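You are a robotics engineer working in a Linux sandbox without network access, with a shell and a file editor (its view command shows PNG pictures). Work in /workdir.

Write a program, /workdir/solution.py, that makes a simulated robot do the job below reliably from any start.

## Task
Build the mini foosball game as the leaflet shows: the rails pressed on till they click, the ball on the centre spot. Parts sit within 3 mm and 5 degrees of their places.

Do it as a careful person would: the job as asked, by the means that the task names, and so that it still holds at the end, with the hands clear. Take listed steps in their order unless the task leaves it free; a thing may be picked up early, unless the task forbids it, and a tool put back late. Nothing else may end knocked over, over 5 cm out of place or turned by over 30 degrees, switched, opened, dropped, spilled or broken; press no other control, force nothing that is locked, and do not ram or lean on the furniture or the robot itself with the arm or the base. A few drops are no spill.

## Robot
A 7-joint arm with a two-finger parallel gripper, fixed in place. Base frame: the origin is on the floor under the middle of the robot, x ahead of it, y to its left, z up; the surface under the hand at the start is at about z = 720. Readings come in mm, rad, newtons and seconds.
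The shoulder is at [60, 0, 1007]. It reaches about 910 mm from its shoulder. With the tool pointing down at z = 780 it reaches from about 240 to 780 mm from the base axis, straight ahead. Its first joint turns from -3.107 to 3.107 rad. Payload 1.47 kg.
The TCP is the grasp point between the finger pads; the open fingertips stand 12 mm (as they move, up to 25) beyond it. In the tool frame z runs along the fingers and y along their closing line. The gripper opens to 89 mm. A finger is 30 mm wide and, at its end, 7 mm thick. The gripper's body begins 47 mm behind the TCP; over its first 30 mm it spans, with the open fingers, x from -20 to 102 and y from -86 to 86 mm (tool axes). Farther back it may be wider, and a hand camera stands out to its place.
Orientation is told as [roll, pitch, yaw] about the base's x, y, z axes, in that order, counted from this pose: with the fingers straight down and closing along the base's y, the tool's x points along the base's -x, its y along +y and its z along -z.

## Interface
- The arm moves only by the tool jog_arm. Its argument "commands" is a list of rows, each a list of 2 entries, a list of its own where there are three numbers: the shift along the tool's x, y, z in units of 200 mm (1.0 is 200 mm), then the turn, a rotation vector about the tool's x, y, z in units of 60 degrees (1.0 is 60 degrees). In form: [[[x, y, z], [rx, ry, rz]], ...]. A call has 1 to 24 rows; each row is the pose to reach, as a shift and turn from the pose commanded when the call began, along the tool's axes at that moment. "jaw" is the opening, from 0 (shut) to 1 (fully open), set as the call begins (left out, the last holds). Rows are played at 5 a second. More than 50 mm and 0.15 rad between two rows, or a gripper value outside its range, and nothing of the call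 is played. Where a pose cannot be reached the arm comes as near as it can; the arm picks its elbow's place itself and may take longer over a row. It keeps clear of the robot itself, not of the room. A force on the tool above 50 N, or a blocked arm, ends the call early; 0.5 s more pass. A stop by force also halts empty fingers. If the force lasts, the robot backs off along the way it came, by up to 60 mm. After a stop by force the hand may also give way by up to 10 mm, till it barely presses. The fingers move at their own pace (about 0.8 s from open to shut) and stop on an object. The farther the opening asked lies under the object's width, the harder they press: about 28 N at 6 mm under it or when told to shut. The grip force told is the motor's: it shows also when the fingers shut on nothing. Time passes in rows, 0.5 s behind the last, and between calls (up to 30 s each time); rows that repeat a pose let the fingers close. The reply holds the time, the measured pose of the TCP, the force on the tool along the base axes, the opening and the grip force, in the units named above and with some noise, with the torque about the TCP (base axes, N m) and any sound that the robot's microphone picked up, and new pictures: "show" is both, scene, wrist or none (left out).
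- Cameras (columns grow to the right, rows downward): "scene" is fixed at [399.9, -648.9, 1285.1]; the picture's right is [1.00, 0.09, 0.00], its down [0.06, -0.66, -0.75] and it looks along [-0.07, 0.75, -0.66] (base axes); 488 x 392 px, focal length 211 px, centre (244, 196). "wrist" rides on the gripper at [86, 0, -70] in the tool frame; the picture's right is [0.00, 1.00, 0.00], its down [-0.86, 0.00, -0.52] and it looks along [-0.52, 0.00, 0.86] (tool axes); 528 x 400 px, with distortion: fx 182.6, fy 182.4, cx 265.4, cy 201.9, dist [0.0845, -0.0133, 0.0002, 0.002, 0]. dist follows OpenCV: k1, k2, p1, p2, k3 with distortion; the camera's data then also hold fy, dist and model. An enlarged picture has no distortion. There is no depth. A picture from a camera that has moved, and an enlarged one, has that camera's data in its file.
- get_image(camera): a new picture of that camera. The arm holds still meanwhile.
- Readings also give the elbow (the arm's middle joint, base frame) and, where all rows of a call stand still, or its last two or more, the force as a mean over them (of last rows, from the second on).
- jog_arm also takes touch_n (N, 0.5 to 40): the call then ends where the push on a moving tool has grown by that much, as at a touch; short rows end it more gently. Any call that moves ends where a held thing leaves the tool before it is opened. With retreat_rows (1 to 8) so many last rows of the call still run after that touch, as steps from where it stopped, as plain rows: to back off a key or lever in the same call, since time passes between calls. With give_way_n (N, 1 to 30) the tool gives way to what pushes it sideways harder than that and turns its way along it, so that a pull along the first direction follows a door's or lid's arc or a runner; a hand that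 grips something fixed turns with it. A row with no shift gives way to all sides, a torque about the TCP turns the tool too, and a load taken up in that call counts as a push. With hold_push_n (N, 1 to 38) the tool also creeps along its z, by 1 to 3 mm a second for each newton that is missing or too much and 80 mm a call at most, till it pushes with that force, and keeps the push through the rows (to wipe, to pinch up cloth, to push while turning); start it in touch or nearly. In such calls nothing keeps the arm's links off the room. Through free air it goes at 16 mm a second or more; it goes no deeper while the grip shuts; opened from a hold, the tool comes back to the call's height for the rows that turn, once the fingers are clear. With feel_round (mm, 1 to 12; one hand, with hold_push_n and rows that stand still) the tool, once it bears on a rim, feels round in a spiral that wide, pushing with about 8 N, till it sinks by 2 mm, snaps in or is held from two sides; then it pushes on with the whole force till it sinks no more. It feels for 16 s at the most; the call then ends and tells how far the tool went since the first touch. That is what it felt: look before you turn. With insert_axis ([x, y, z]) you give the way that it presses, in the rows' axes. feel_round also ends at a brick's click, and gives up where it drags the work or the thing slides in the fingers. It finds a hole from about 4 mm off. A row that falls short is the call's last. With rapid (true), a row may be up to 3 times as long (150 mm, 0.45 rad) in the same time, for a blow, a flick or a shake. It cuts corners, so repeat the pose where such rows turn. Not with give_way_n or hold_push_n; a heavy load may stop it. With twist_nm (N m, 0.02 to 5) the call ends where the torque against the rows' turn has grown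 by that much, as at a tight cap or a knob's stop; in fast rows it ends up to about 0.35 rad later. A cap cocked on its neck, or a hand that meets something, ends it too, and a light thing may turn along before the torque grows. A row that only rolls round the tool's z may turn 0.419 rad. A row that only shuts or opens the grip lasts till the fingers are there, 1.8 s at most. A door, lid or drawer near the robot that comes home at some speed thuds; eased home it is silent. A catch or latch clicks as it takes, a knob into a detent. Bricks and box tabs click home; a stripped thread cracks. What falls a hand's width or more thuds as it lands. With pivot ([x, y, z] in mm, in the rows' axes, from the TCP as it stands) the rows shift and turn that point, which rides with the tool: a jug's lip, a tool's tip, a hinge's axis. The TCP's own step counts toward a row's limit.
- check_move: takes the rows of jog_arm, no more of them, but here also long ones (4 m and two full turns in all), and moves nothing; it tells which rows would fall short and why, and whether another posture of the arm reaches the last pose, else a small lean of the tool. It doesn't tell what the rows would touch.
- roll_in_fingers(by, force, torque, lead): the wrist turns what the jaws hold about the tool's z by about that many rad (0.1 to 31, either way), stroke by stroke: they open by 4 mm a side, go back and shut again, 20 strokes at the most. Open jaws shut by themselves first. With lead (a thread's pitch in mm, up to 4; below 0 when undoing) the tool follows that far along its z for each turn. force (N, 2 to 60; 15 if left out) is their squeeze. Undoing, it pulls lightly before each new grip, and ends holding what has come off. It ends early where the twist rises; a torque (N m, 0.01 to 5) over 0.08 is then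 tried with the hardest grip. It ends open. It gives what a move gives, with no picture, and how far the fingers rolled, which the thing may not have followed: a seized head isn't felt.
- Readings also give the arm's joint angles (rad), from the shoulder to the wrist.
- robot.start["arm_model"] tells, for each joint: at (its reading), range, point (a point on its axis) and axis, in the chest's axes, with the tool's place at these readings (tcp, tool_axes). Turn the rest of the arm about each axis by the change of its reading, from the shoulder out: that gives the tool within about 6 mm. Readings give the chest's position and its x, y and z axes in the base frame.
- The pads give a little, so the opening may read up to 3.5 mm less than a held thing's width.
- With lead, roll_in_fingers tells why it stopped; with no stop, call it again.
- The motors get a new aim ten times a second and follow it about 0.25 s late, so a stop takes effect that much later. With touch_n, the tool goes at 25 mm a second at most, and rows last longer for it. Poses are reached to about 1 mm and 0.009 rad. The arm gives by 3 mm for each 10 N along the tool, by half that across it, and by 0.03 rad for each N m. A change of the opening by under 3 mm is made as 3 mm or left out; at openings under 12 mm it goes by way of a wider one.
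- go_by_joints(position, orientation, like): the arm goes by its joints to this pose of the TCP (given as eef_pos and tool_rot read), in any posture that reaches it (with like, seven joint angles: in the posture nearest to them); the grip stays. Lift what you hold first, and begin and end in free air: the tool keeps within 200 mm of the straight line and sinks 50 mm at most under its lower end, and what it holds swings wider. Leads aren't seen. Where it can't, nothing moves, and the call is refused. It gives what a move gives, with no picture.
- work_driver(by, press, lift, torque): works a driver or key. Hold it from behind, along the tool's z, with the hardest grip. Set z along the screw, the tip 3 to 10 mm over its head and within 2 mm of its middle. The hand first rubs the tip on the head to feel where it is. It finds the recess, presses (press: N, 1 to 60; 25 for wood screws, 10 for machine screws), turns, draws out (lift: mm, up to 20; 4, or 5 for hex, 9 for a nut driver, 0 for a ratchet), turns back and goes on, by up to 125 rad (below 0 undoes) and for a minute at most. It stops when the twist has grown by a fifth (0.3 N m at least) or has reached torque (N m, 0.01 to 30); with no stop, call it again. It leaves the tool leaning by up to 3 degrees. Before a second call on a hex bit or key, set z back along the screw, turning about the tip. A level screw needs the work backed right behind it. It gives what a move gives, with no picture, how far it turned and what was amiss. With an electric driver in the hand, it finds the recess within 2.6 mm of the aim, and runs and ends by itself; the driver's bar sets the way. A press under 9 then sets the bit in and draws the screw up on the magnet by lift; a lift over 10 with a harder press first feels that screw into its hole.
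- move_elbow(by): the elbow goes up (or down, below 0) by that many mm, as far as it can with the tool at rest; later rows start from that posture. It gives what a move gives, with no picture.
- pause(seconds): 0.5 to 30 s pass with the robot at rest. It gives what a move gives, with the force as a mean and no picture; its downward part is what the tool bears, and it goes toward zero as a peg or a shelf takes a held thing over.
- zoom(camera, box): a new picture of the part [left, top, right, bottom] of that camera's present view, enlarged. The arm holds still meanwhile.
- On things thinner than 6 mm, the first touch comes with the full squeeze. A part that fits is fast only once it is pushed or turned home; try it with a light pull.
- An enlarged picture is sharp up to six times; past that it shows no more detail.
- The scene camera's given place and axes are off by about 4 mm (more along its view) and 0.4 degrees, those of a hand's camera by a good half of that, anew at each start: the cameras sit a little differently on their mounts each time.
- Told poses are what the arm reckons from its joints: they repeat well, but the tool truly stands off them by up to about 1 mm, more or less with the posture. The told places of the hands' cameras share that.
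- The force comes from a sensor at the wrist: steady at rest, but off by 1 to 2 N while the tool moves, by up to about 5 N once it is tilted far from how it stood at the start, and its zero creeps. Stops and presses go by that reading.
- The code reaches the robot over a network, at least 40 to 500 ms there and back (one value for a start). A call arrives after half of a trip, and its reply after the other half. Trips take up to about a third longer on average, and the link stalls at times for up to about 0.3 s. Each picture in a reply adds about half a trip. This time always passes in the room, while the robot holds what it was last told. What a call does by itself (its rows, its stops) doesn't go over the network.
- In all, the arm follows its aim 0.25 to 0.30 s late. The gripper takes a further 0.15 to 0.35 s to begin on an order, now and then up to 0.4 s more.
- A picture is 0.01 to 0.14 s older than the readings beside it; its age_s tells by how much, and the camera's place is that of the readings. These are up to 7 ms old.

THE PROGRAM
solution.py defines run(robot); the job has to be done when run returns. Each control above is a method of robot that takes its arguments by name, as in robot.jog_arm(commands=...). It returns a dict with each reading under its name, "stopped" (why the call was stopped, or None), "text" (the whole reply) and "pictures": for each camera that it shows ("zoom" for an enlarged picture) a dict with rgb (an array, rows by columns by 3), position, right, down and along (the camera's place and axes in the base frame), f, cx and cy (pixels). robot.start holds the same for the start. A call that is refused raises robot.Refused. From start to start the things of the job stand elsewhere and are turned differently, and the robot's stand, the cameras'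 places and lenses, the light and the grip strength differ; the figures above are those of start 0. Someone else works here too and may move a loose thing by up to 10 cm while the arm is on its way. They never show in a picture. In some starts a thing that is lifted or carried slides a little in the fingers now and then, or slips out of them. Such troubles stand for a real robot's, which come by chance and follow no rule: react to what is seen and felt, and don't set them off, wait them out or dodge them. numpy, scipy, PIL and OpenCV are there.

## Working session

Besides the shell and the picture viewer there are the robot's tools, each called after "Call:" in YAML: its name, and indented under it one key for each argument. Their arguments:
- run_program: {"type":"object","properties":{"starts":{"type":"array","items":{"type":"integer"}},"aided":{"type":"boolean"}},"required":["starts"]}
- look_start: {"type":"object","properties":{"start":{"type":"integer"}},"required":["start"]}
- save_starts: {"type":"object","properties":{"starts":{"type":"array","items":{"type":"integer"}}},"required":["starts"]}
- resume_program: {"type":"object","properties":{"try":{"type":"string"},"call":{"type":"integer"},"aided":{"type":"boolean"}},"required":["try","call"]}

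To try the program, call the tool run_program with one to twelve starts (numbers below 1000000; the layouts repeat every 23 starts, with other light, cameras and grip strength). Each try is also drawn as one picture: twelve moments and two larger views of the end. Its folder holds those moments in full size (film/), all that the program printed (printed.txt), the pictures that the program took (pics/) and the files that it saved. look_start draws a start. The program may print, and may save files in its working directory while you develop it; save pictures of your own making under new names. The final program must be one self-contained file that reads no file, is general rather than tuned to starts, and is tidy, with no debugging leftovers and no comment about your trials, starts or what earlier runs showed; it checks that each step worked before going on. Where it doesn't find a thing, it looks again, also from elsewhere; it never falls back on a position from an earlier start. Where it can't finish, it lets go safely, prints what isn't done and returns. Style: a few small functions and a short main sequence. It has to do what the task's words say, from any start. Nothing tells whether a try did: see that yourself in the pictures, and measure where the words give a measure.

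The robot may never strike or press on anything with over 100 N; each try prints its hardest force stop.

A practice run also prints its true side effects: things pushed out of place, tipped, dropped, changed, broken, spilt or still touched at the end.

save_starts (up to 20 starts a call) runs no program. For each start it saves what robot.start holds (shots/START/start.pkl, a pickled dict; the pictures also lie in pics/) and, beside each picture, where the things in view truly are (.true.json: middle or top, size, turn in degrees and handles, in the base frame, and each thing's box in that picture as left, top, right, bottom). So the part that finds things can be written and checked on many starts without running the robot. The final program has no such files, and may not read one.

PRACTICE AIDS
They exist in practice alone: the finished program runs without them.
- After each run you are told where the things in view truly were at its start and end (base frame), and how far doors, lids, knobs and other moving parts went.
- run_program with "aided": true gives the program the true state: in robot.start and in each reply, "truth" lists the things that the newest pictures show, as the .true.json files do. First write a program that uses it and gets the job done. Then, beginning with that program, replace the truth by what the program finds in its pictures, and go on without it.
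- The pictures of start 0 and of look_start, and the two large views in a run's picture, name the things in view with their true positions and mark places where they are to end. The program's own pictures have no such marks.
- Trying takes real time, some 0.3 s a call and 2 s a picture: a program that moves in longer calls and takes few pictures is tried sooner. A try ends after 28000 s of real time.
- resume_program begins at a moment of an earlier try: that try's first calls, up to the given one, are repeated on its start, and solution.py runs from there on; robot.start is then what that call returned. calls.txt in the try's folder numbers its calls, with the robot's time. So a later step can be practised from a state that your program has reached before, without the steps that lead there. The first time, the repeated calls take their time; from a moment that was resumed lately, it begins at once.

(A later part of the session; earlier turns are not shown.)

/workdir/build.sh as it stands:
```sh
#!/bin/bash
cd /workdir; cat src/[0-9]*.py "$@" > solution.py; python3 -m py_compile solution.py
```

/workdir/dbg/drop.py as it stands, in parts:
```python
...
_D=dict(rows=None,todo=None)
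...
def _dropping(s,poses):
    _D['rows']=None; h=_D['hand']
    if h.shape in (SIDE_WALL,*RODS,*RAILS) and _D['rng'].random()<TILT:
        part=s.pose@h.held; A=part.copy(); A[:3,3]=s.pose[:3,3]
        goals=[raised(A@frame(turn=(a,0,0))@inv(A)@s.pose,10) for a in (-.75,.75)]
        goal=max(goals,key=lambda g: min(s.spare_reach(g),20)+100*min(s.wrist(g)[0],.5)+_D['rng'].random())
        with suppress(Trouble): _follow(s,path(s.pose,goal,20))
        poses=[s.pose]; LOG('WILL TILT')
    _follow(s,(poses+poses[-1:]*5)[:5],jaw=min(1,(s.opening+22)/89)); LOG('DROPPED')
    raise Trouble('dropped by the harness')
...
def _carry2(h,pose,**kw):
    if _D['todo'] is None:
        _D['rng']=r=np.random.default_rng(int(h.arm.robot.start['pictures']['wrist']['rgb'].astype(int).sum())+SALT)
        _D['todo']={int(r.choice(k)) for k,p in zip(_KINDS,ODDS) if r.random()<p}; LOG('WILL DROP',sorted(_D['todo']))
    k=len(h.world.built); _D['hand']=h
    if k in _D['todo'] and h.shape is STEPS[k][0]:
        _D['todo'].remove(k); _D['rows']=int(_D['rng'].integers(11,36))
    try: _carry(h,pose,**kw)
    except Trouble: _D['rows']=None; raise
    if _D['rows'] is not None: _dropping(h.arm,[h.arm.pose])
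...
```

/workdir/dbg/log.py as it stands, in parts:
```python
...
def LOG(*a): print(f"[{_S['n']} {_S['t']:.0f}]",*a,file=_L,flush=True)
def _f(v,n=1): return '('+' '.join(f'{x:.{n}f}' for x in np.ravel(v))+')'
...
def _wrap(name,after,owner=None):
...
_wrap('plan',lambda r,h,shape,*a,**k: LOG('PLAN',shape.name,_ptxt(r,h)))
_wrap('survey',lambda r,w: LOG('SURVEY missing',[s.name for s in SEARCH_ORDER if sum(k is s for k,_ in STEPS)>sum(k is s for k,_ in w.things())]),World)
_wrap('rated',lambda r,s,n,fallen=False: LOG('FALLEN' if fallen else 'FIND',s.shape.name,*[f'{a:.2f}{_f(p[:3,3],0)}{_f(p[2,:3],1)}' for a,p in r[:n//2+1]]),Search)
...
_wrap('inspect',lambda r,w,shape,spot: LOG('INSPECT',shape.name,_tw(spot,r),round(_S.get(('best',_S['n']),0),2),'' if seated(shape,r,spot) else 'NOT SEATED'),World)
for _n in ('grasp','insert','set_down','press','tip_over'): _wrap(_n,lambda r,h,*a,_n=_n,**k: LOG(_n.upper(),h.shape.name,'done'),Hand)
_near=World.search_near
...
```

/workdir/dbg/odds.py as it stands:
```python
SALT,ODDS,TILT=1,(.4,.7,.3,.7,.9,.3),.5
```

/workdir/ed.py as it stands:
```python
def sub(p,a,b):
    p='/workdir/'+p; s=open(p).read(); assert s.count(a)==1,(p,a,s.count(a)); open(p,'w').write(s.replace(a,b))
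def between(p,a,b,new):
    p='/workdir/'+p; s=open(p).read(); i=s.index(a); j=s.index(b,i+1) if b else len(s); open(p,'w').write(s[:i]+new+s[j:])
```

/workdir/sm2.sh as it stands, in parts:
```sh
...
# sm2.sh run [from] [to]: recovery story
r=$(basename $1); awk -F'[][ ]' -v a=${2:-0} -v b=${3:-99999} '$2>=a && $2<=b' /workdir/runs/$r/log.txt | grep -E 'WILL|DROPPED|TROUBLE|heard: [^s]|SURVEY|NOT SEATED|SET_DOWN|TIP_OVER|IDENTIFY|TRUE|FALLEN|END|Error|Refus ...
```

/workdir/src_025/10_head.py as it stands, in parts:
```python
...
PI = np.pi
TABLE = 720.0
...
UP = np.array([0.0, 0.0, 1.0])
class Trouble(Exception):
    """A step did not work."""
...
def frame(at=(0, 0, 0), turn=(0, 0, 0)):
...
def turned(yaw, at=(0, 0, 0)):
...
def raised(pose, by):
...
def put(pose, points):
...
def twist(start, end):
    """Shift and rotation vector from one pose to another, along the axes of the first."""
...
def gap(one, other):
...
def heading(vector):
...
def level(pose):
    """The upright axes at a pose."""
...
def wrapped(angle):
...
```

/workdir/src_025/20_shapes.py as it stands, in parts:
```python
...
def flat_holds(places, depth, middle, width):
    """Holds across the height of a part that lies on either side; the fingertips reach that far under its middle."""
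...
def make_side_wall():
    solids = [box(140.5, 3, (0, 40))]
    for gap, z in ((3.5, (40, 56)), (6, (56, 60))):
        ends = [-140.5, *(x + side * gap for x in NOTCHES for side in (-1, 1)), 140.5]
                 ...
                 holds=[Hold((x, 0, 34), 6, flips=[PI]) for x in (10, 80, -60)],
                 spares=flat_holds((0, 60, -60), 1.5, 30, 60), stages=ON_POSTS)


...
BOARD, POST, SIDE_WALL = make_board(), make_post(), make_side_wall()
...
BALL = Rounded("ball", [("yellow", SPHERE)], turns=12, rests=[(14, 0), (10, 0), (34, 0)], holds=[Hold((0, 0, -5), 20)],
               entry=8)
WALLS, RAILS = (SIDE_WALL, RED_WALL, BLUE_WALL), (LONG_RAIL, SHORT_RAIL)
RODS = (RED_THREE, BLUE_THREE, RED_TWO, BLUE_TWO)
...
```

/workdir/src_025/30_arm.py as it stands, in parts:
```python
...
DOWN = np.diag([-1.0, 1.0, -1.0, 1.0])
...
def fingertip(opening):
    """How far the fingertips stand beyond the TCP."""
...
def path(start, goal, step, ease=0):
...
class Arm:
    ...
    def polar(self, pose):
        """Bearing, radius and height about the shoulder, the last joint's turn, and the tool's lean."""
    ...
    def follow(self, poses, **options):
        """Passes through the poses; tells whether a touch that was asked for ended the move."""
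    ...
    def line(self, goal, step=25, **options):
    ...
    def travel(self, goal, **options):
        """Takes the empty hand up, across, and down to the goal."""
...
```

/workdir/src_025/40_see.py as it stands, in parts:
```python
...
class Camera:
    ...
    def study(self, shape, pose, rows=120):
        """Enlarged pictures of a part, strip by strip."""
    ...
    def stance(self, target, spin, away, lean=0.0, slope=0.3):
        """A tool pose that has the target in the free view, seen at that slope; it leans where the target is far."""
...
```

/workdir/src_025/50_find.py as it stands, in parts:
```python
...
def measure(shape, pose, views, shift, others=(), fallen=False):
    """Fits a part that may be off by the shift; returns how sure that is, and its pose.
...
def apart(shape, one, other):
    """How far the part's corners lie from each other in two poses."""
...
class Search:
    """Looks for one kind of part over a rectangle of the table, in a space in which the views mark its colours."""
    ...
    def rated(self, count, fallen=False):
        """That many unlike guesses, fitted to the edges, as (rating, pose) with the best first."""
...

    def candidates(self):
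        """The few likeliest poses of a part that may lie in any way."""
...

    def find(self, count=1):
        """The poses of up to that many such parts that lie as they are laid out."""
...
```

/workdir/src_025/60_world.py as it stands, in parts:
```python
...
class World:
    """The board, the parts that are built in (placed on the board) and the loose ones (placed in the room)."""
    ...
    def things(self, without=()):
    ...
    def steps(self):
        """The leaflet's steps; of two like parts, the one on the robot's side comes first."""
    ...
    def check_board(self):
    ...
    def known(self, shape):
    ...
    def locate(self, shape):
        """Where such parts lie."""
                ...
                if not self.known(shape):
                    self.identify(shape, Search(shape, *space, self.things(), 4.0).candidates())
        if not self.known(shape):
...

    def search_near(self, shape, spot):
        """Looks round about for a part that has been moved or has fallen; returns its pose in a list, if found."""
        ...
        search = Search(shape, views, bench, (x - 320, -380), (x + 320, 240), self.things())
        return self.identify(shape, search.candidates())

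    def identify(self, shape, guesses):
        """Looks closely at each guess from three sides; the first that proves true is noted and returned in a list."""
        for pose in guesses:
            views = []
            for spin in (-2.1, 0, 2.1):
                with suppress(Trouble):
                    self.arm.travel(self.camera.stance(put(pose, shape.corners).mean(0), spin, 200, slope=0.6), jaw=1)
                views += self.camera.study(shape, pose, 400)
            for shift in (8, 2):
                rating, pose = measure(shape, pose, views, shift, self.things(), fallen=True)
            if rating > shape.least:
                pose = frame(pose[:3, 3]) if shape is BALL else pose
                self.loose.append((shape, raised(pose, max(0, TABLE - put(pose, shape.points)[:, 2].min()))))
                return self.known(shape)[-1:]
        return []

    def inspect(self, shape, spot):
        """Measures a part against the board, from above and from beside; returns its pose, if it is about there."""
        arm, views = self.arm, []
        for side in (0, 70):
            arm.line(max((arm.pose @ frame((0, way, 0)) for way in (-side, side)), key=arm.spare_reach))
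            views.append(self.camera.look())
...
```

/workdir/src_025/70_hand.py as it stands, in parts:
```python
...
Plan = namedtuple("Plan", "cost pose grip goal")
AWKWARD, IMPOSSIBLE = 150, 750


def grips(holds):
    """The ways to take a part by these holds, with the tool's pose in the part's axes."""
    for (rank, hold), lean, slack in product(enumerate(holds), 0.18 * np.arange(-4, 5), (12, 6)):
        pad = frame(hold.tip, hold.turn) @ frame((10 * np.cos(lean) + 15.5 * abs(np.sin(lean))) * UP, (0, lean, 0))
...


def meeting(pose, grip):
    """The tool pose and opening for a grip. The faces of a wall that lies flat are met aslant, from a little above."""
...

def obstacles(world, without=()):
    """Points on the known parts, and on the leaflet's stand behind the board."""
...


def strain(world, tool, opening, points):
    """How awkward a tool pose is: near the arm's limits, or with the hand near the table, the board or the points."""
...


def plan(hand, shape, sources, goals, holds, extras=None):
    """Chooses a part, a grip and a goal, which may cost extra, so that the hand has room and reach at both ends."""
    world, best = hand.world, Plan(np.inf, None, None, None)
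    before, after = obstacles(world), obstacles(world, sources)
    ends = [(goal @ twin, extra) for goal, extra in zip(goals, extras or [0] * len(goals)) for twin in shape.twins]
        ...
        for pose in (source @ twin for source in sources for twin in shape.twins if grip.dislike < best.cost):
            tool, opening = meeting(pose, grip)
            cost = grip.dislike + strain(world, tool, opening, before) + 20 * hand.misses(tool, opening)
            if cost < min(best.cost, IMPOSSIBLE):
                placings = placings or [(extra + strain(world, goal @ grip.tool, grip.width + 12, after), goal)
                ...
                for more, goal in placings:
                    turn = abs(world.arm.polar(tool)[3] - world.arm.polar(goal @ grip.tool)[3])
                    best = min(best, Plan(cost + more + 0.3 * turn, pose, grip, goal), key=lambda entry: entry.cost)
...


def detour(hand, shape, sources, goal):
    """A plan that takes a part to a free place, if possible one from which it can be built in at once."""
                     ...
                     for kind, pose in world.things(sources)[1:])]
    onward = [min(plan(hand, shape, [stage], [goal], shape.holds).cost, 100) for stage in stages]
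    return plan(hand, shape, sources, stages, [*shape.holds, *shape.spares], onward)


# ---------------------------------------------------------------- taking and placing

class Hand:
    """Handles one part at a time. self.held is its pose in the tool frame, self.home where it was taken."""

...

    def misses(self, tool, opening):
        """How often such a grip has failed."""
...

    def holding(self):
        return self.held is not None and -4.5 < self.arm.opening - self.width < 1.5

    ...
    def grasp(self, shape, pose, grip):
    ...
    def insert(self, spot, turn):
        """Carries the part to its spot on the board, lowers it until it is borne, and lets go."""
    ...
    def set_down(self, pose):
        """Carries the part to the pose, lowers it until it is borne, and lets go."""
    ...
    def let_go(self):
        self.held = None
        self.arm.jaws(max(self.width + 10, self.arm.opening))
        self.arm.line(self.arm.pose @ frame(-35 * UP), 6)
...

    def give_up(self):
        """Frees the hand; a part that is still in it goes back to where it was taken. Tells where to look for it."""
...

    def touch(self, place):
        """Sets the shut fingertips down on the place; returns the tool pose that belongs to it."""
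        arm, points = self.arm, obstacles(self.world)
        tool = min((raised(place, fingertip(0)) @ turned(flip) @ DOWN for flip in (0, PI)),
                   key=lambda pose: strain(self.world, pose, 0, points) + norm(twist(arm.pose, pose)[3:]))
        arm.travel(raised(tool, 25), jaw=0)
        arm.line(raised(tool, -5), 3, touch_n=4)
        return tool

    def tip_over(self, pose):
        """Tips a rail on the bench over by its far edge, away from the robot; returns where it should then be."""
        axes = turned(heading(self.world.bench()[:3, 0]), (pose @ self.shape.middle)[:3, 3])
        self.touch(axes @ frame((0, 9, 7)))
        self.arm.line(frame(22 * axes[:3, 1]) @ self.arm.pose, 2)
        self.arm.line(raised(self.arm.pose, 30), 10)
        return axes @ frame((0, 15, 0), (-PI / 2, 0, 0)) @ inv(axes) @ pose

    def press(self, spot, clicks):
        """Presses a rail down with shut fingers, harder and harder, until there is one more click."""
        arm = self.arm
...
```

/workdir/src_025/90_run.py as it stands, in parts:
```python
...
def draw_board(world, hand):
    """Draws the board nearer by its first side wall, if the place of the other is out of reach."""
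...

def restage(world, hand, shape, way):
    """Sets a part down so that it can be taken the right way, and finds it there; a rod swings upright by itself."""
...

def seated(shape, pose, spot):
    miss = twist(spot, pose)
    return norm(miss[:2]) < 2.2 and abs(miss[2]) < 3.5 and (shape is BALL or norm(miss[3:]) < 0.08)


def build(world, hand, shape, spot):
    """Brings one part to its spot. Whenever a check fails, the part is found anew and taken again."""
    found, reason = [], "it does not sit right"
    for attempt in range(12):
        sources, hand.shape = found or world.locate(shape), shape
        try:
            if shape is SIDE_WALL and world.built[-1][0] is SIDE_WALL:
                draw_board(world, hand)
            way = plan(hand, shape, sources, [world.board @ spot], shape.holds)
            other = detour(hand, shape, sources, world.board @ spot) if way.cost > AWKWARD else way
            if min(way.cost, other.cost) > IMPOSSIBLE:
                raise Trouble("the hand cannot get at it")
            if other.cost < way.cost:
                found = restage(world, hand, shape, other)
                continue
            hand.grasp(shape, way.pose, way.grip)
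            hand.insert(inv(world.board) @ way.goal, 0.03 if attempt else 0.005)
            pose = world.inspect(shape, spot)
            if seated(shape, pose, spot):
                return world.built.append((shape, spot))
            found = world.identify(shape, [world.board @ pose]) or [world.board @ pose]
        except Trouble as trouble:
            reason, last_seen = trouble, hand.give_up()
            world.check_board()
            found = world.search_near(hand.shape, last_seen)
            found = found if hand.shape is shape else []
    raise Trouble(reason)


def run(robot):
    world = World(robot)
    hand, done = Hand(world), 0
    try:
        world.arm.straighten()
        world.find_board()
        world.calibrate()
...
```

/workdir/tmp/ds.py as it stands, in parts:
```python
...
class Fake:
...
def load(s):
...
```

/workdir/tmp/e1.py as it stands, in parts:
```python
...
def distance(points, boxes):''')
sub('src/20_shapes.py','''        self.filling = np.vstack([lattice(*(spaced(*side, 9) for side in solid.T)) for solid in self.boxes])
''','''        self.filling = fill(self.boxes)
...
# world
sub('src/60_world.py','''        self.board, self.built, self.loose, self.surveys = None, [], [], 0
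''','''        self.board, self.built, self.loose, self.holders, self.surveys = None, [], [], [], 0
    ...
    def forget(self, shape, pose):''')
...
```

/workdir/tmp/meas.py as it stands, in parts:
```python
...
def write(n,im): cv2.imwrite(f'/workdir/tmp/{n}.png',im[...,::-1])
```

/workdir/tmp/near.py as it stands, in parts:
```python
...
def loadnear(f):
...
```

View /workdir/runs/025_start119/film.png

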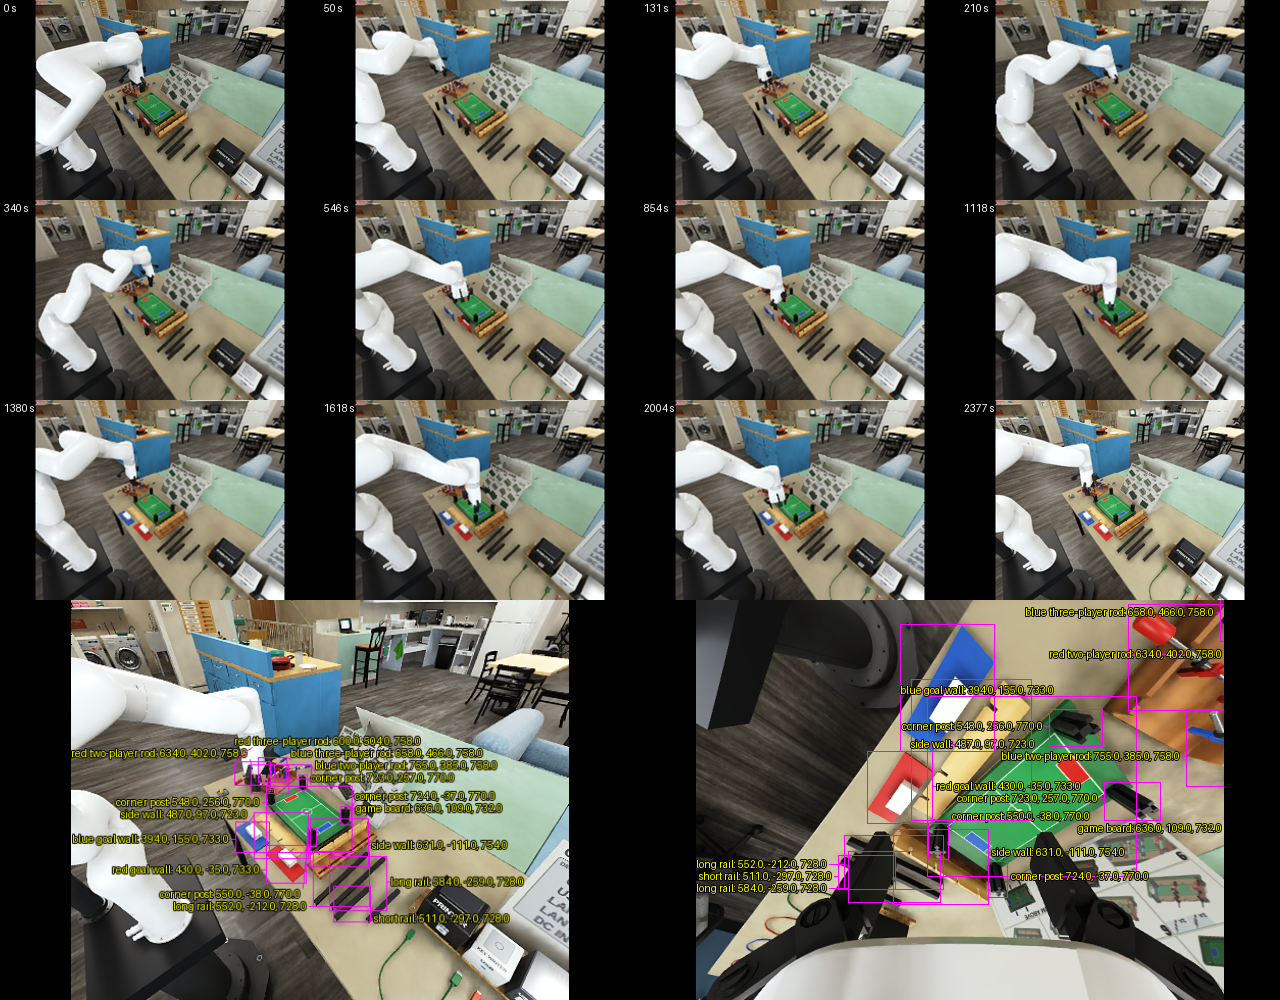

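```bash
cd /workdir && cat >> tmp/e1.py <<'EOF'
sub('src/20_shapes.py','flat_holds((0, 60, -60), 1.5, 30, 60)','flat_holds((0, 60, -60, 115, -115), 1.5, 30, 60)')
between('src/60_world.py','    def identify(self','    def inspect(self','''    def identify(self, shape, guesses):
        """Looks closely at guesses from three sides; the one that proves truest is noted and returned in a list."""
        best, found = shape.least / 2, None
        for pose in guesses:
            views = []
            for spin in (-2.1, 0, 2.1):
                with suppress(Trouble):
                    self.arm.travel(self.camera.stance(put(pose, shape.corners).mean(0), spin, 200, slope=0.6), jaw=1)
                views += self.camera.study(shape, pose, 400)
            for shift in (8, 2):
                rating, pose = measure(shape, pose, views, shift, self.things(), fallen=True)
            if rating > best:
                best, found = rating, frame(pose[:3, 3]) if shape is BALL else pose
            if rating > shape.least:
                break
        if found is None:
            return []
        self.loose.append((shape, raised(found, max(0, TABLE - put(found, shape.points)[:, 2].min()))))
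        return self.known(shape)[-1:]

''')
sub('src/60_world.py','''self.identify(shape, Search(shape, *space, self.things(), 4.0).candidates())''','''self.identify(shape, Search(shape, *space, self.things(), 4.0).candidates(self.obstacles()))''')
sub('src/60_world.py','''search.candidates())''','''search.candidates(self.obstacles()))''')
between('src/50_find.py','    def candidates(self','    def find(self','''    def candidates(self, supports):
        """The few likeliest poses of a part that lies in any way on the table, the board or the supporting points."""
        shape, found, tree = self.shape, [], KDTree(supports)
        for rating, pose in sorted(self.rated(3) + self.rated(8, fallen=True), key=lambda entry: -entry[0]):
            points = put(pose, shape.points)
            borne = points[:, 2].min() < TABLE + 34 or tree.query(points)[0].min() < 15
            if borne and rating > shape.least / 4 and all(apart(shape, pose, other) > 15 for other in found):
                found.append(pose)
        return found[:3]

''')
# hand
between('src/70_hand.py','def obstacles(world','def strain(','')
sub('src/70_hand.py','before, after = obstacles(world), obstacles(world, sources)','before, after = world.obstacles(), world.obstacles(sources)')
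sub('src/70_hand.py','''            tool, opening = meeting(pose, grip)
            cost = grip.dislike + strain(world, tool, opening, before) + 20 * hand.misses(tool, opening)
''','''            cost = hand.effort(pose, grip, before)
''')
sub('src/70_hand.py','''abs(world.arm.polar(tool)[3] - world''','''abs(world.arm.polar(pose @ grip.tool)[3] - world''')
sub('src/70_hand.py','''

# ---------------------------------------------------------------- taking and placing
''','''

def clearing(hand, shape, pose):
    """The shift over the table that gives the fingers most room round a part, pushing little and nearing no edge."""
    world, around = hand.world, hand.world.obstacles([pose])
    tree, points, bench = KDTree(around), put(pose, shape.filling), inv(world.bench())
    straight = [grip for grip in grips([*shape.holds, *shape.spares]) if (pose @ grip.tool)[2, 2] < -0.8]
    straight = sorted(straight, key=lambda grip: grip.dislike)[:40]

    def cost(shift):
        bumps = sum(np.sum(tree.query(points + share * shift)[0] < 5) for share in (0.25, 0.5, 0.75, 1))
        effort = min((hand.effort(frame(shift) @ pose, grip, around) for grip in straight), default=0)
        x, y, _ = put(bench, points + shift).T
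        return effort + 150 * bumps / len(points) + 0.1 * norm(shift) + 5 * max(0, -225 - y.min(), abs(x).max() - 520)

    axes = (pose[:3, 0] * (1, 1, 0), world.board[:3, 0])
    return min((turned(heading(axis) + k * PI / 4)[:3, 0] * length
                for axis, k, length in product(axes, range(8), (0, 25, 50, 90))), key=cost)


# ---------------------------------------------------------------- taking and placing
''')
between('src/70_hand.py','    def misses(self','    def holding(self','''    def effort(self, pose, grip, points):
        """How awkward it is to take a part so, the more so the oftener the like has failed."""
        tool, opening = meeting(pose, grip)
        misses = sum(gap(tool, other) < 25 and abs(tool[:3, 1] @ other[:3, 1]) > 0.9 and opening > tried - 1
                     for other, tried in self.missed)
        return grip.dislike + strain(self.world, tool, opening, points) + 25 * misses

''')
between('src/70_hand.py','    def touch(self','    def press(self','''    def touch(self, place):
        """Sets the shut fingertips down on the place; returns the tool pose that belongs to it."""
        arm, points = self.arm, self.world.obstacles()
        tool = min((raised(place, fingertip(0)) @ turned(flip) @ DOWN for flip in (0, PI)),
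                   key=lambda pose: strain(self.world, pose, 0, points) + norm(twist(arm.pose, pose)[3:]))
        arm.travel(raised(tool, 25), jaw=0)
        arm.line(raised(tool, -5), 3, touch_n=4)
        return tool

    def drag(self, shape, pose, shift):
        """Draws a lying part over the table with the fingertips on its top."""
        arm, points = self.arm, put(pose, shape.filling)
        top = points[np.argmax(points[:, 2] - 0.3 * norm((points - points.mean(0))[:, :2], axis=1))]
        self.world.forget(shape, pose)
        self.touch(turned(heading(pose[:3, 0]), top + 3 * UP))
        arm.follow([arm.pose] * 2 + path(arm.pose, frame(shift) @ arm.pose, 5), hold_push_n=5)
        arm.line(raised(arm.pose, 30), 10)

''')
sub('src/70_hand.py','max(self.width + 10, self.arm.opening)','max(self.width + 12, self.arm.opening)')
between('src/90_run.py','def restage(','def run(robot)','''def seated(shape, pose, spot):
    misses = (twist(spot, pose @ twin) for twin in shape.twins)
    return any(norm(miss[:2]) < 2.2 and abs(miss[2]) < 3.5 and (shape is BALL or norm(miss[3:]) < 0.08)
               for miss in misses)


def advance(world, hand, shape, sources, spot, fallen):
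    """Builds a part in, or else drags it clear or sets it down the better way up. Tells where it is then."""
    way = plan(hand, shape, sources, [world.board @ spot], shape.holds)
    other = detour(hand, shape, sources, world.board @ spot) if way.cost > AWKWARD else way
    best, pose = min(way, other, key=lambda entry: entry.cost), sources[0]
    if fallen and shape is not BALL and (pose[2, 2] < 0.97 or shape in RAILS):
        if best.pose is None or hand.effort(best.pose, best.grip, world.obstacles()) > CRAMPED:
            shift = clearing(hand, shape, pose)
            if shift.any():
                hand.drag(shape, pose, shift)
                return frame(shift) @ pose
    if best.cost > IMPOSSIBLE:
        raise Trouble("the hand cannot get at it")
    hand.grasp(shape, best.pose, best.grip)
    if best is way:
        hand.insert(inv(world.board) @ way.goal, 0.03 if fallen else 0.005)
        return world.board @ world.inspect(shape, spot)
    hand.set_down(best.goal)
    return level(best.goal) if shape in RODS else best.goal


def build(world, hand, shape, spot):
    """Brings one part to its spot. Whenever a check fails, the part is found anew and taken again."""
    found, reason = [], "it does not sit right"
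    for _ in range(16):
        sources, hand.shape = found or world.locate(shape), shape
        try:
            if shape is SIDE_WALL and world.built[-1][0] is SIDE_WALL:
                draw_board(world, hand)
            pose = advance(world, hand, shape, sources, spot, bool(found))
            if seated(shape, pose, world.board @ spot):
                return world.built.append((shape, spot))
            found = world.identify(shape, [pose]) or world.search_near(shape, pose[:3, 3])
        except Trouble as trouble:
            reason, last_seen = trouble, hand.give_up()
            world.check_board()
            found = world.search_near(hand.shape, last_seen)
            found = found if hand.shape is shape else []
        if found and seated(shape, found[0], world.board @ spot):
            world.forget(shape, found[0])
            return world.built.append((shape, spot))
    raise Trouble(reason)


''')
sub('src/70_hand.py','AWKWARD, IMPOSSIBLE = 150, 750','CRAMPED, AWKWARD, IMPOSSIBLE = 40, 150, 750')
sub('dbg/log.py',"'press','tip_over')","'press','drag')")
sub('dbg/log.py',"_wrap('survey'","_wrap('clearing',lambda r,h,shape,pose: LOG('CLEARING',shape.name,_f(h.world.bench()[:3,:3].T@r,0)))\n_wrap('survey'")
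EOF
python3 tmp/e1.py && sed -i 's/TIP_OVER/DRAG|CLEARING/' sm.sh sm2.sh && ./build.sh && sed -n 1,40p tmp/ds.py
```

```text
import sys,pickle,glob,json,re
sys.path.insert(0,'/workdir/tmp')
import numpy as np
src=''.join(open(f).read() for f in sorted(glob.glob('/workdir/src/[0-9]*.py')))
exec(compile(src,'solution','exec'))
STARTS=[1,2,4,6,7,10,12,17,20,21]
NAMES={'game board':BOARD,'corner post':POST,'side wall':SIDE_WALL,'red goal wall':RED_WALL,'blue goal wall':BLUE_WALL,'red two-player rod':RED_TWO,'red three-player rod':RED_THREE,'blue two-player rod':BLUE_TWO,'blue three-player rod':BLUE_THREE,'small ball':BALL,'long rail':LONG_RAIL,'short rail':SHORT_RAIL}
def tpose(t):
    s=NAMES[t['name']]; T=turned(np.radians(t['yaw']),t['centre'])
    if 'rod' in t['name']: return T@turned(PI/2)@frame((-22,0,12))@turned(0) if False else T@turned(-PI/2)@frame((-22,0,12))
    off={BOARD:(0,0,12),POST:(0,0,-42),SIDE_WALL:(0,0,-30),RED_WALL:(0,-10.5,-30),BLUE_WALL:(0,-10.5,-30),BALL:(0,0,0)}.get(s,(0,0,-8))
    return T@frame(off)
class Fake:
    def __init__(s,start): s.start=start
def load(s):
    d=pickle.load(open(f'/workdir/runs/007_start{s}/data.pkl','rb'))
    cam=Camera(Arm(Fake(d['start'])))
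    T={}
    for _,_,tr in d['log']:
        for t in tr: T[(t['name'],tuple(t['centre']))]=t
    views=[View(p,camera_pose(p),camera_pose(p)@inv(cam.mount),o,cam.table) for p,o,_ in d['log']]
    return d,cam,views,list(T.values())
def draw(view,items,scale=1):
    im=cv2.resize(view.rgb,None,fx=scale,fy=scale,interpolation=cv2.INTER_CUBIC).clip(0,255).astype('u1')
    for shape,pose,*col in items:
        rows=shape.outline(put(inv(pose),view.pose[:3,3])); P=put(pose,rows[:,:3]); P=P[view.sees(P)]
        for u,v in (view.pixels(P)+.5)*scale-.5: im[int(round(v)),int(round(u))]=col[0] if col else (255,0,255)
    return im
def sheet(ims,name,cols):
    h=max(i.shape[0] for i in ims); w=max(i.shape[1] for i in ims)
    ims=[np.pad(i,((0,h-i.shape[0]),(0,w-i.shape[1]),(0,0))) for i in ims]
    ims+= [ims[0]*0]*(-len(ims)%cols)
    cv2.imwrite(f'/workdir/tmp/{name}.png',np.vstack([np.hstack(ims[i:i+cols]) for i in range(0,len(ims),cols)])[...,::-1])
class Ax:
    C=dict(k=(0,0,0),r=(255,0,0),b=(0,0,255),orange=(255,140,0),g=(0,160,0),y=(200,200,0),c=(0,200,200),m=(255,0,255))
    def __init__(s,xr,yr,xt,yt,w=500,h=340):
        s.im=np.full((h,w,3),255,'u1'); s.xr,s.yr,s.w,s.h=xr,yr,w,h
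        for x in np.arange(xr[0],xr[1],xt): u=s.at(x,yr[0])[0]; s.im[:,u]=220; cv2.putText(s.im,f'{x:.3g}',(u,h-3),0,.35,(0,0,0))
        for y in np.arange(yr[0]+yt,yr[1],yt): v=s.at(xr[0],y)[1]; s.im[v]=220; cv2.putText(s.im,f'{y:.3g}',(2,v),0,.35,(0,0,0))
    def at(s,x,y): return int((x-s.xr[0])/(s.xr[1]-s.xr[0])*(s.w-1)),int((s.yr[1]-y)/(s.yr[1]-s.yr[0])*(s.h-1))
```

```bash
cd /workdir && python3 - <<'EOF'
from ed import *
sub('src/90_run.py','abs(miss[2]) < 3.5','abs(miss[2]) < 2.8')
EOF
cat > tmp/t40.py <<'EOF'
# what the planner would do with the parts found in near files
from near import *
def lean(p): return round(float(np.degrees(np.arccos(np.clip(-p[2,2],-1,1)))))
start=load(7)[0]['start']
def state(f):
    d,sh,vs,oth=loadnear(f); w=World(Fake(start)); w.board=oth[0][1]; st=w.steps(); k=0
    while k<len(st) and k+1<len(oth) and oth[k+1][0] is st[k][0] and apart(st[k][0],oth[k+1][1],w.board@st[k][1])<1: k+=1
    w.built=st[:k]; w.loose=oth[k+1:]+[(sh,p) for p in d['found']]
    return d,sh,vs,w,st[k][1]
if __name__=='__main__':
  for f in sys.argv[1:]:
    d,sh,vs,w,spot=state(f); h=Hand(w)
    if not d['found']: print(f[-22:],'none'); continue
    p=d['found'][0]; t0=time.time(); B=inv(w.bench())
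    a=plan(h,sh,[p],[w.board@spot],sh.holds); b=detour(h,sh,[p],w.board@spot) if a.cost>AWKWARD else a
    best=min(a,b,key=lambda e:e.cost); e=h.effort(best.pose,best.grip,w.obstacles()) if best.pose is not None else 999
    s=f"{f[-21:-4]} {sh.name} at {(B@p@sh.middle)[:3,3].round().astype(int)} yaw {np.degrees(heading((B@p)[:3,0])):.0f} up {p[2,:3].round(1)} {a.cost:.0f}/{b.cost:.0f} eff {e:.0f}"
    if best.pose is not None: s+=f" L{lean(best.pose@best.grip.tool)},{lean(best.goal@best.grip.tool)} x{best.grip.tool[0,3]:.0f} to {(B@best.goal)[:2,3].round().astype(int)}"
    if e>CRAMPED:
        c=clearing(h,sh,p); q=frame(c)@p; w.loose[-1]=(sh,q); b=detour(h,sh,[q],w.board@spot)
        s+=f" DRAG {(B[:3,:3]@c).round().astype(int)[:2]} -> {b.cost:.0f}"
    print(s,'t',round(time.time()-t0))
EOF
cd tmp; for r in 110 111 112 113 114 116 118 119; do ls ../runs/025_start$r/near*.pkl | tail -4 | head -2; done | xargs python3 t40.py
```

```text
start110/near0958 long rail at [ -14 -200    8] yaw 179 up [-0. -1. -0.] inf/15 eff 2 L21,25 x5 to [-139  -83] t 10
start110/near1006 long rail at [ -15 -200    8] yaw 180 up [-0. -1. -0.] inf/15 eff 2 L21,25 x5 to [-139  -83] t 8
_start111/near0180.pkl none
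start112/near0604 blue goal wall at [-118 -145    3] yaw 178 up [-0.  1.  0.] inf/606 eff 598 L0,0 x-52 to [177   0] DRAG [-25   1] -> 12 t 11
start112/near0635 blue goal wall at [-118 -146    3] yaw 178 up [0. 1. 0.] inf/607 eff 598 L10,10 x-50 to [177   0] DRAG [-25   1] -> 12 t 11
start113/near0978 long rail at [  15 -199    8] yaw -180 up [ 0. -1. -0.] inf/14 eff 1 L10,18 x3 to [155 -83] t 7
start113/near1024 long rail at [  16 -200    9] yaw 0 up [-0.  1. -0.] inf/14 eff 1 L10,18 x3 to [155 -83] t 7
start114/near0988 long rail at [ -16 -199    7] yaw -180 up [ 0. -1. -0.] inf/15 eff 4 L10,76 x48 to [-149  -83] t 7
start114/near1034 long rail at [ -15 -199    8] yaw 180 up [ 0.  -1.  -0.1] inf/15 eff 4 L11,76 x48 to [-149  -83] t 8
_start116/near0101.pkl none
start116/near0159 corner post at [-212 -231   42] yaw 3 up [-0.  0.  1.] 2/2 eff 1 L21,21 x-5 to [-147   87] t 0
start118/near1136 short rail at [ -14 -199    7] yaw 180 up [ 0. -1. -0.] inf/18 eff 4 L10,76 x48 to [145 -83] t 11
start118/near1187 short rail at [ -15 -199    7] yaw 180 up [ 0. -1. -0.] inf/18 eff 4 L10,76 x48 to [145 -83] t 11
start119/near0780 side wall at [  12 -149    3] yaw 6 up [-0.  1. -0.] inf/317 eff 308 L10,10 x62 to [-177    0] DRAG [-18 -18] -> 13 t 18
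start119/near0808 side wall at [  12 -150    3] yaw 6 up [-0.  1. -0.] inf/295 eff 286 L10,10 x62 to [-177    0] DRAG [-18 -18] -> 13 t 17
```

```bash
cd /workdir && python3 - <<'EOF'
from ed import *
sub('src/70_hand.py','def grips(holds):','def grips(holds, leans=0.18 * np.arange(-4, 5)):')
sub('src/70_hand.py','product(enumerate(holds), 0.18 * np.arange(-4, 5), (12, 6))','product(enumerate(holds), leans, (12, 6))')
sub('src/70_hand.py','''def detour(hand''','''def at_rest(shape, pose):
    """How a part that is let go in this pose comes to rest: a rod swings upright, others drop on the nearest face."""
    roll = np.arctan2(pose[2, 1], pose[2, 2])
    back = -roll if shape in RODS else -wrapped(4 * roll) / 4
    return pose @ shape.middle @ frame(turn=(back, 0, 0)) @ inv(shape.middle)


def detour(hand''')
sub('src/70_hand.py','plan(hand, shape, [stage], [goal], shape.holds)','plan(hand, shape, [at_rest(shape, stage)], [goal], shape.holds)')
sub('src/90_run.py','return level(best.goal) if shape in RODS else best.goal','return at_rest(shape, best.goal)')
between('src/70_hand.py','    straight = [grip','    axes = (pose','''    straight = [grip for grip in grips([*shape.holds, *shape.spares], [0]) if (pose @ grip.tool)[2, 2] < -0.6]

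    def cost(shift):
        bumps = sum(np.mean(tree.query(points + share * shift)[0] < 5) for share in (0.25, 0.5, 0.75, 1))
        effort = min(hand.effort(frame(0.7 * shift) @ pose, grip, around)
                     + hand.effort(frame(shift) @ pose, grip, around) for grip in straight) if straight else 0
        x, y, _ = put(bench, points + shift).T
        return effort + 200 * bumps + 0.1 * norm(shift) + 10 * max(0, -225 - y.min(), abs(x).max() - 520)

''')
EOF
./build.sh; cd tmp; python3 t40.py ../runs/025_start110/near0958.pkl ../runs/025_start113/near0978.pkl ../runs/025_start112/near0{366,604}.pkl ../runs/025_start119/near*.pkl 2>&1 | cut -c1-200
```

```text
start110/near0958 long rail at [ -14 -200    8] yaw 179 up [-0. -1. -0.] inf/16 eff 5 L21,77 x40 to [-149  -83] t 10
start113/near0978 long rail at [  15 -199    8] yaw -180 up [ 0. -1. -0.] inf/15 eff 4 L10,76 x48 to [145 -83] t 8
start112/near0366 blue goal wall at [-118 -145    3] yaw 178 up [0. 1. 0.] inf/598 eff 589 L0,0 x-52 to [177   0] DRAG [-18 -17] -> 11 t 7
start112/near0604 blue goal wall at [-118 -145    3] yaw 178 up [-0.  1.  0.] inf/606 eff 598 L0,0 x-52 to [177   0] DRAG [-18 -17] -> 11 t 7
_start119/near0103.pkl none
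start119/near0289 corner post at [  71 -134   12] yaw -168 up [ 1. -0.  0.] inf/686 eff 586 L21,21 x19 to [-42   0] DRAG [-90   0] -> 45 t 9
start119/near0320 corner post at [  71 -134   12] yaw 59 up [ 1.  0. -0.] inf/700 eff 600 L41,41 x19 to [-42   0] DRAG [-90   0] -> 40 t 9
start119/near0349 corner post at [  71 -134   13] yaw 10 up [ 1.  0. -0.] inf/674 eff 574 L41,41 x19 to [-42   0] DRAG [-90   0] -> 36 t 10
start119/near0382 corner post at [  71 -134   12] yaw 71 up [ 1.  0. -0.] inf/718 eff 618 L21,21 x19 to [-42   0] DRAG [-90   0] -> 36 t 10
start119/near0413 corner post at [  71 -134   13] yaw 26 up [ 1.  0. -0.] inf/695 eff 595 L41,41 x19 to [-42   0] DRAG [-90   0] -> 43 t 9
start119/near0444 corner post at [  72 -134   12] yaw -7 up [ 1. -0. -0.] inf/717 eff 617 L21,21 x19 to [-42   0] DRAG [-90   0] -> 39 t 10
start119/near0548 side wall at [  12 -149    4] yaw -174 up [ 0. -1. -0.] inf/298 eff 289 L10,10 x62 to [-177    0] DRAG [-90   0] -> 15 t 20
start119/near0576 side wall at [  12 -149    4] yaw 6 up [-0.  1. -0.] inf/299 eff 290 L10,10 x62 to [-177    0] DRAG [-90   0] -> 15 t 18
start119/near0606 side wall at [  12 -149    3] yaw 6 up [-0.  1. -0.] inf/289 eff 280 L10,10 x62 to [-177    0] DRAG [-90   0] -> 15 t 19
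start119/near0634 side wall at [  12 -149    3] yaw 6 up [-0.  1. -0.] inf/319 eff 311 L10,10 x62 to [-177    0] DRAG [-90   0] -> 15 t 20
start119/near0664 side wall at [  12 -149    3] yaw 6 up [-0.  1. -0.] inf/318 eff 309 L0,0 x60 to [177   0] DRAG [-90   0] -> 15 t 18
start119/near0692 side wall at [  12 -149    3] yaw 6 up [-0.  1.  0.] inf/305 eff 297 L10,10 x62 to [-177    0] DRAG [-90   0] -> 15 t 19
start119/near0720 side wall at [  11 -149    3] yaw 6 up [-0.  1. -0.] inf/327 eff 318 L10,10 x62 to [-177    0] DRAG [-90   0] -> 15 t 20
start119/near0750 side wall at [  12 -149    4] yaw -174 up [ 0. -1. -0.] inf/294 eff 285 L10,10 x62 to [-177    0] DRAG [-90   0] -> 15 t 18
start119/near0780 side wall at [  12 -149    3] yaw 6 up [-0.  1. -0.] inf/317 eff 308 L10,10 x62 to [-177    0] DRAG [-90   0] -> 15 t 19
start119/near0808 side wall at [  12 -150    3] yaw 6 up [-0.  1. -0.] inf/295 eff 286 L10,10 x62 to [-177    0] DRAG [-90   0] -> 15 t 20
start119/near0838 side wall at [  12 -149    3] yaw 6 up [-0.  1. -0.] inf/299 eff 290 L10,10 x62 to [-177    0] DRAG [-90   0] -> 15 t 19
start119/near0866 side wall at [  12 -149    3] yaw 6 up [-0.  1. -0.] inf/290 eff 281 L10,10 x62 to [-177    0] DRAG [-90   0] -> 15 t 19
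```

```bash
cd /workdir && python3 - <<'EOF'
from ed import *
sub('dbg/drop.py',"_D['rows']=int(_D['rng'].integers(11,36))","_D['low']=low=_D['rng'].random()<LOW; _D['rows']=int(_D['rng'].integers(2,5) if low else _D['rng'].integers(11,36))")
sub('dbg/drop.py',"and _D['rng'].random()<TILT:","and not _D['low'] and _D['rng'].random()<TILT:")
open('dbg/odds.py','w').write('SALT,ODDS,TILT,LOW=1,(.5,.7,.4,.7,.9,.3),.6,.6\n')
EOF
./build.sh dbg/log.py dbg/drop.py dbg/odds.py; rm -rf src_026; cp -r src src_026
```

```text
(no output)
```

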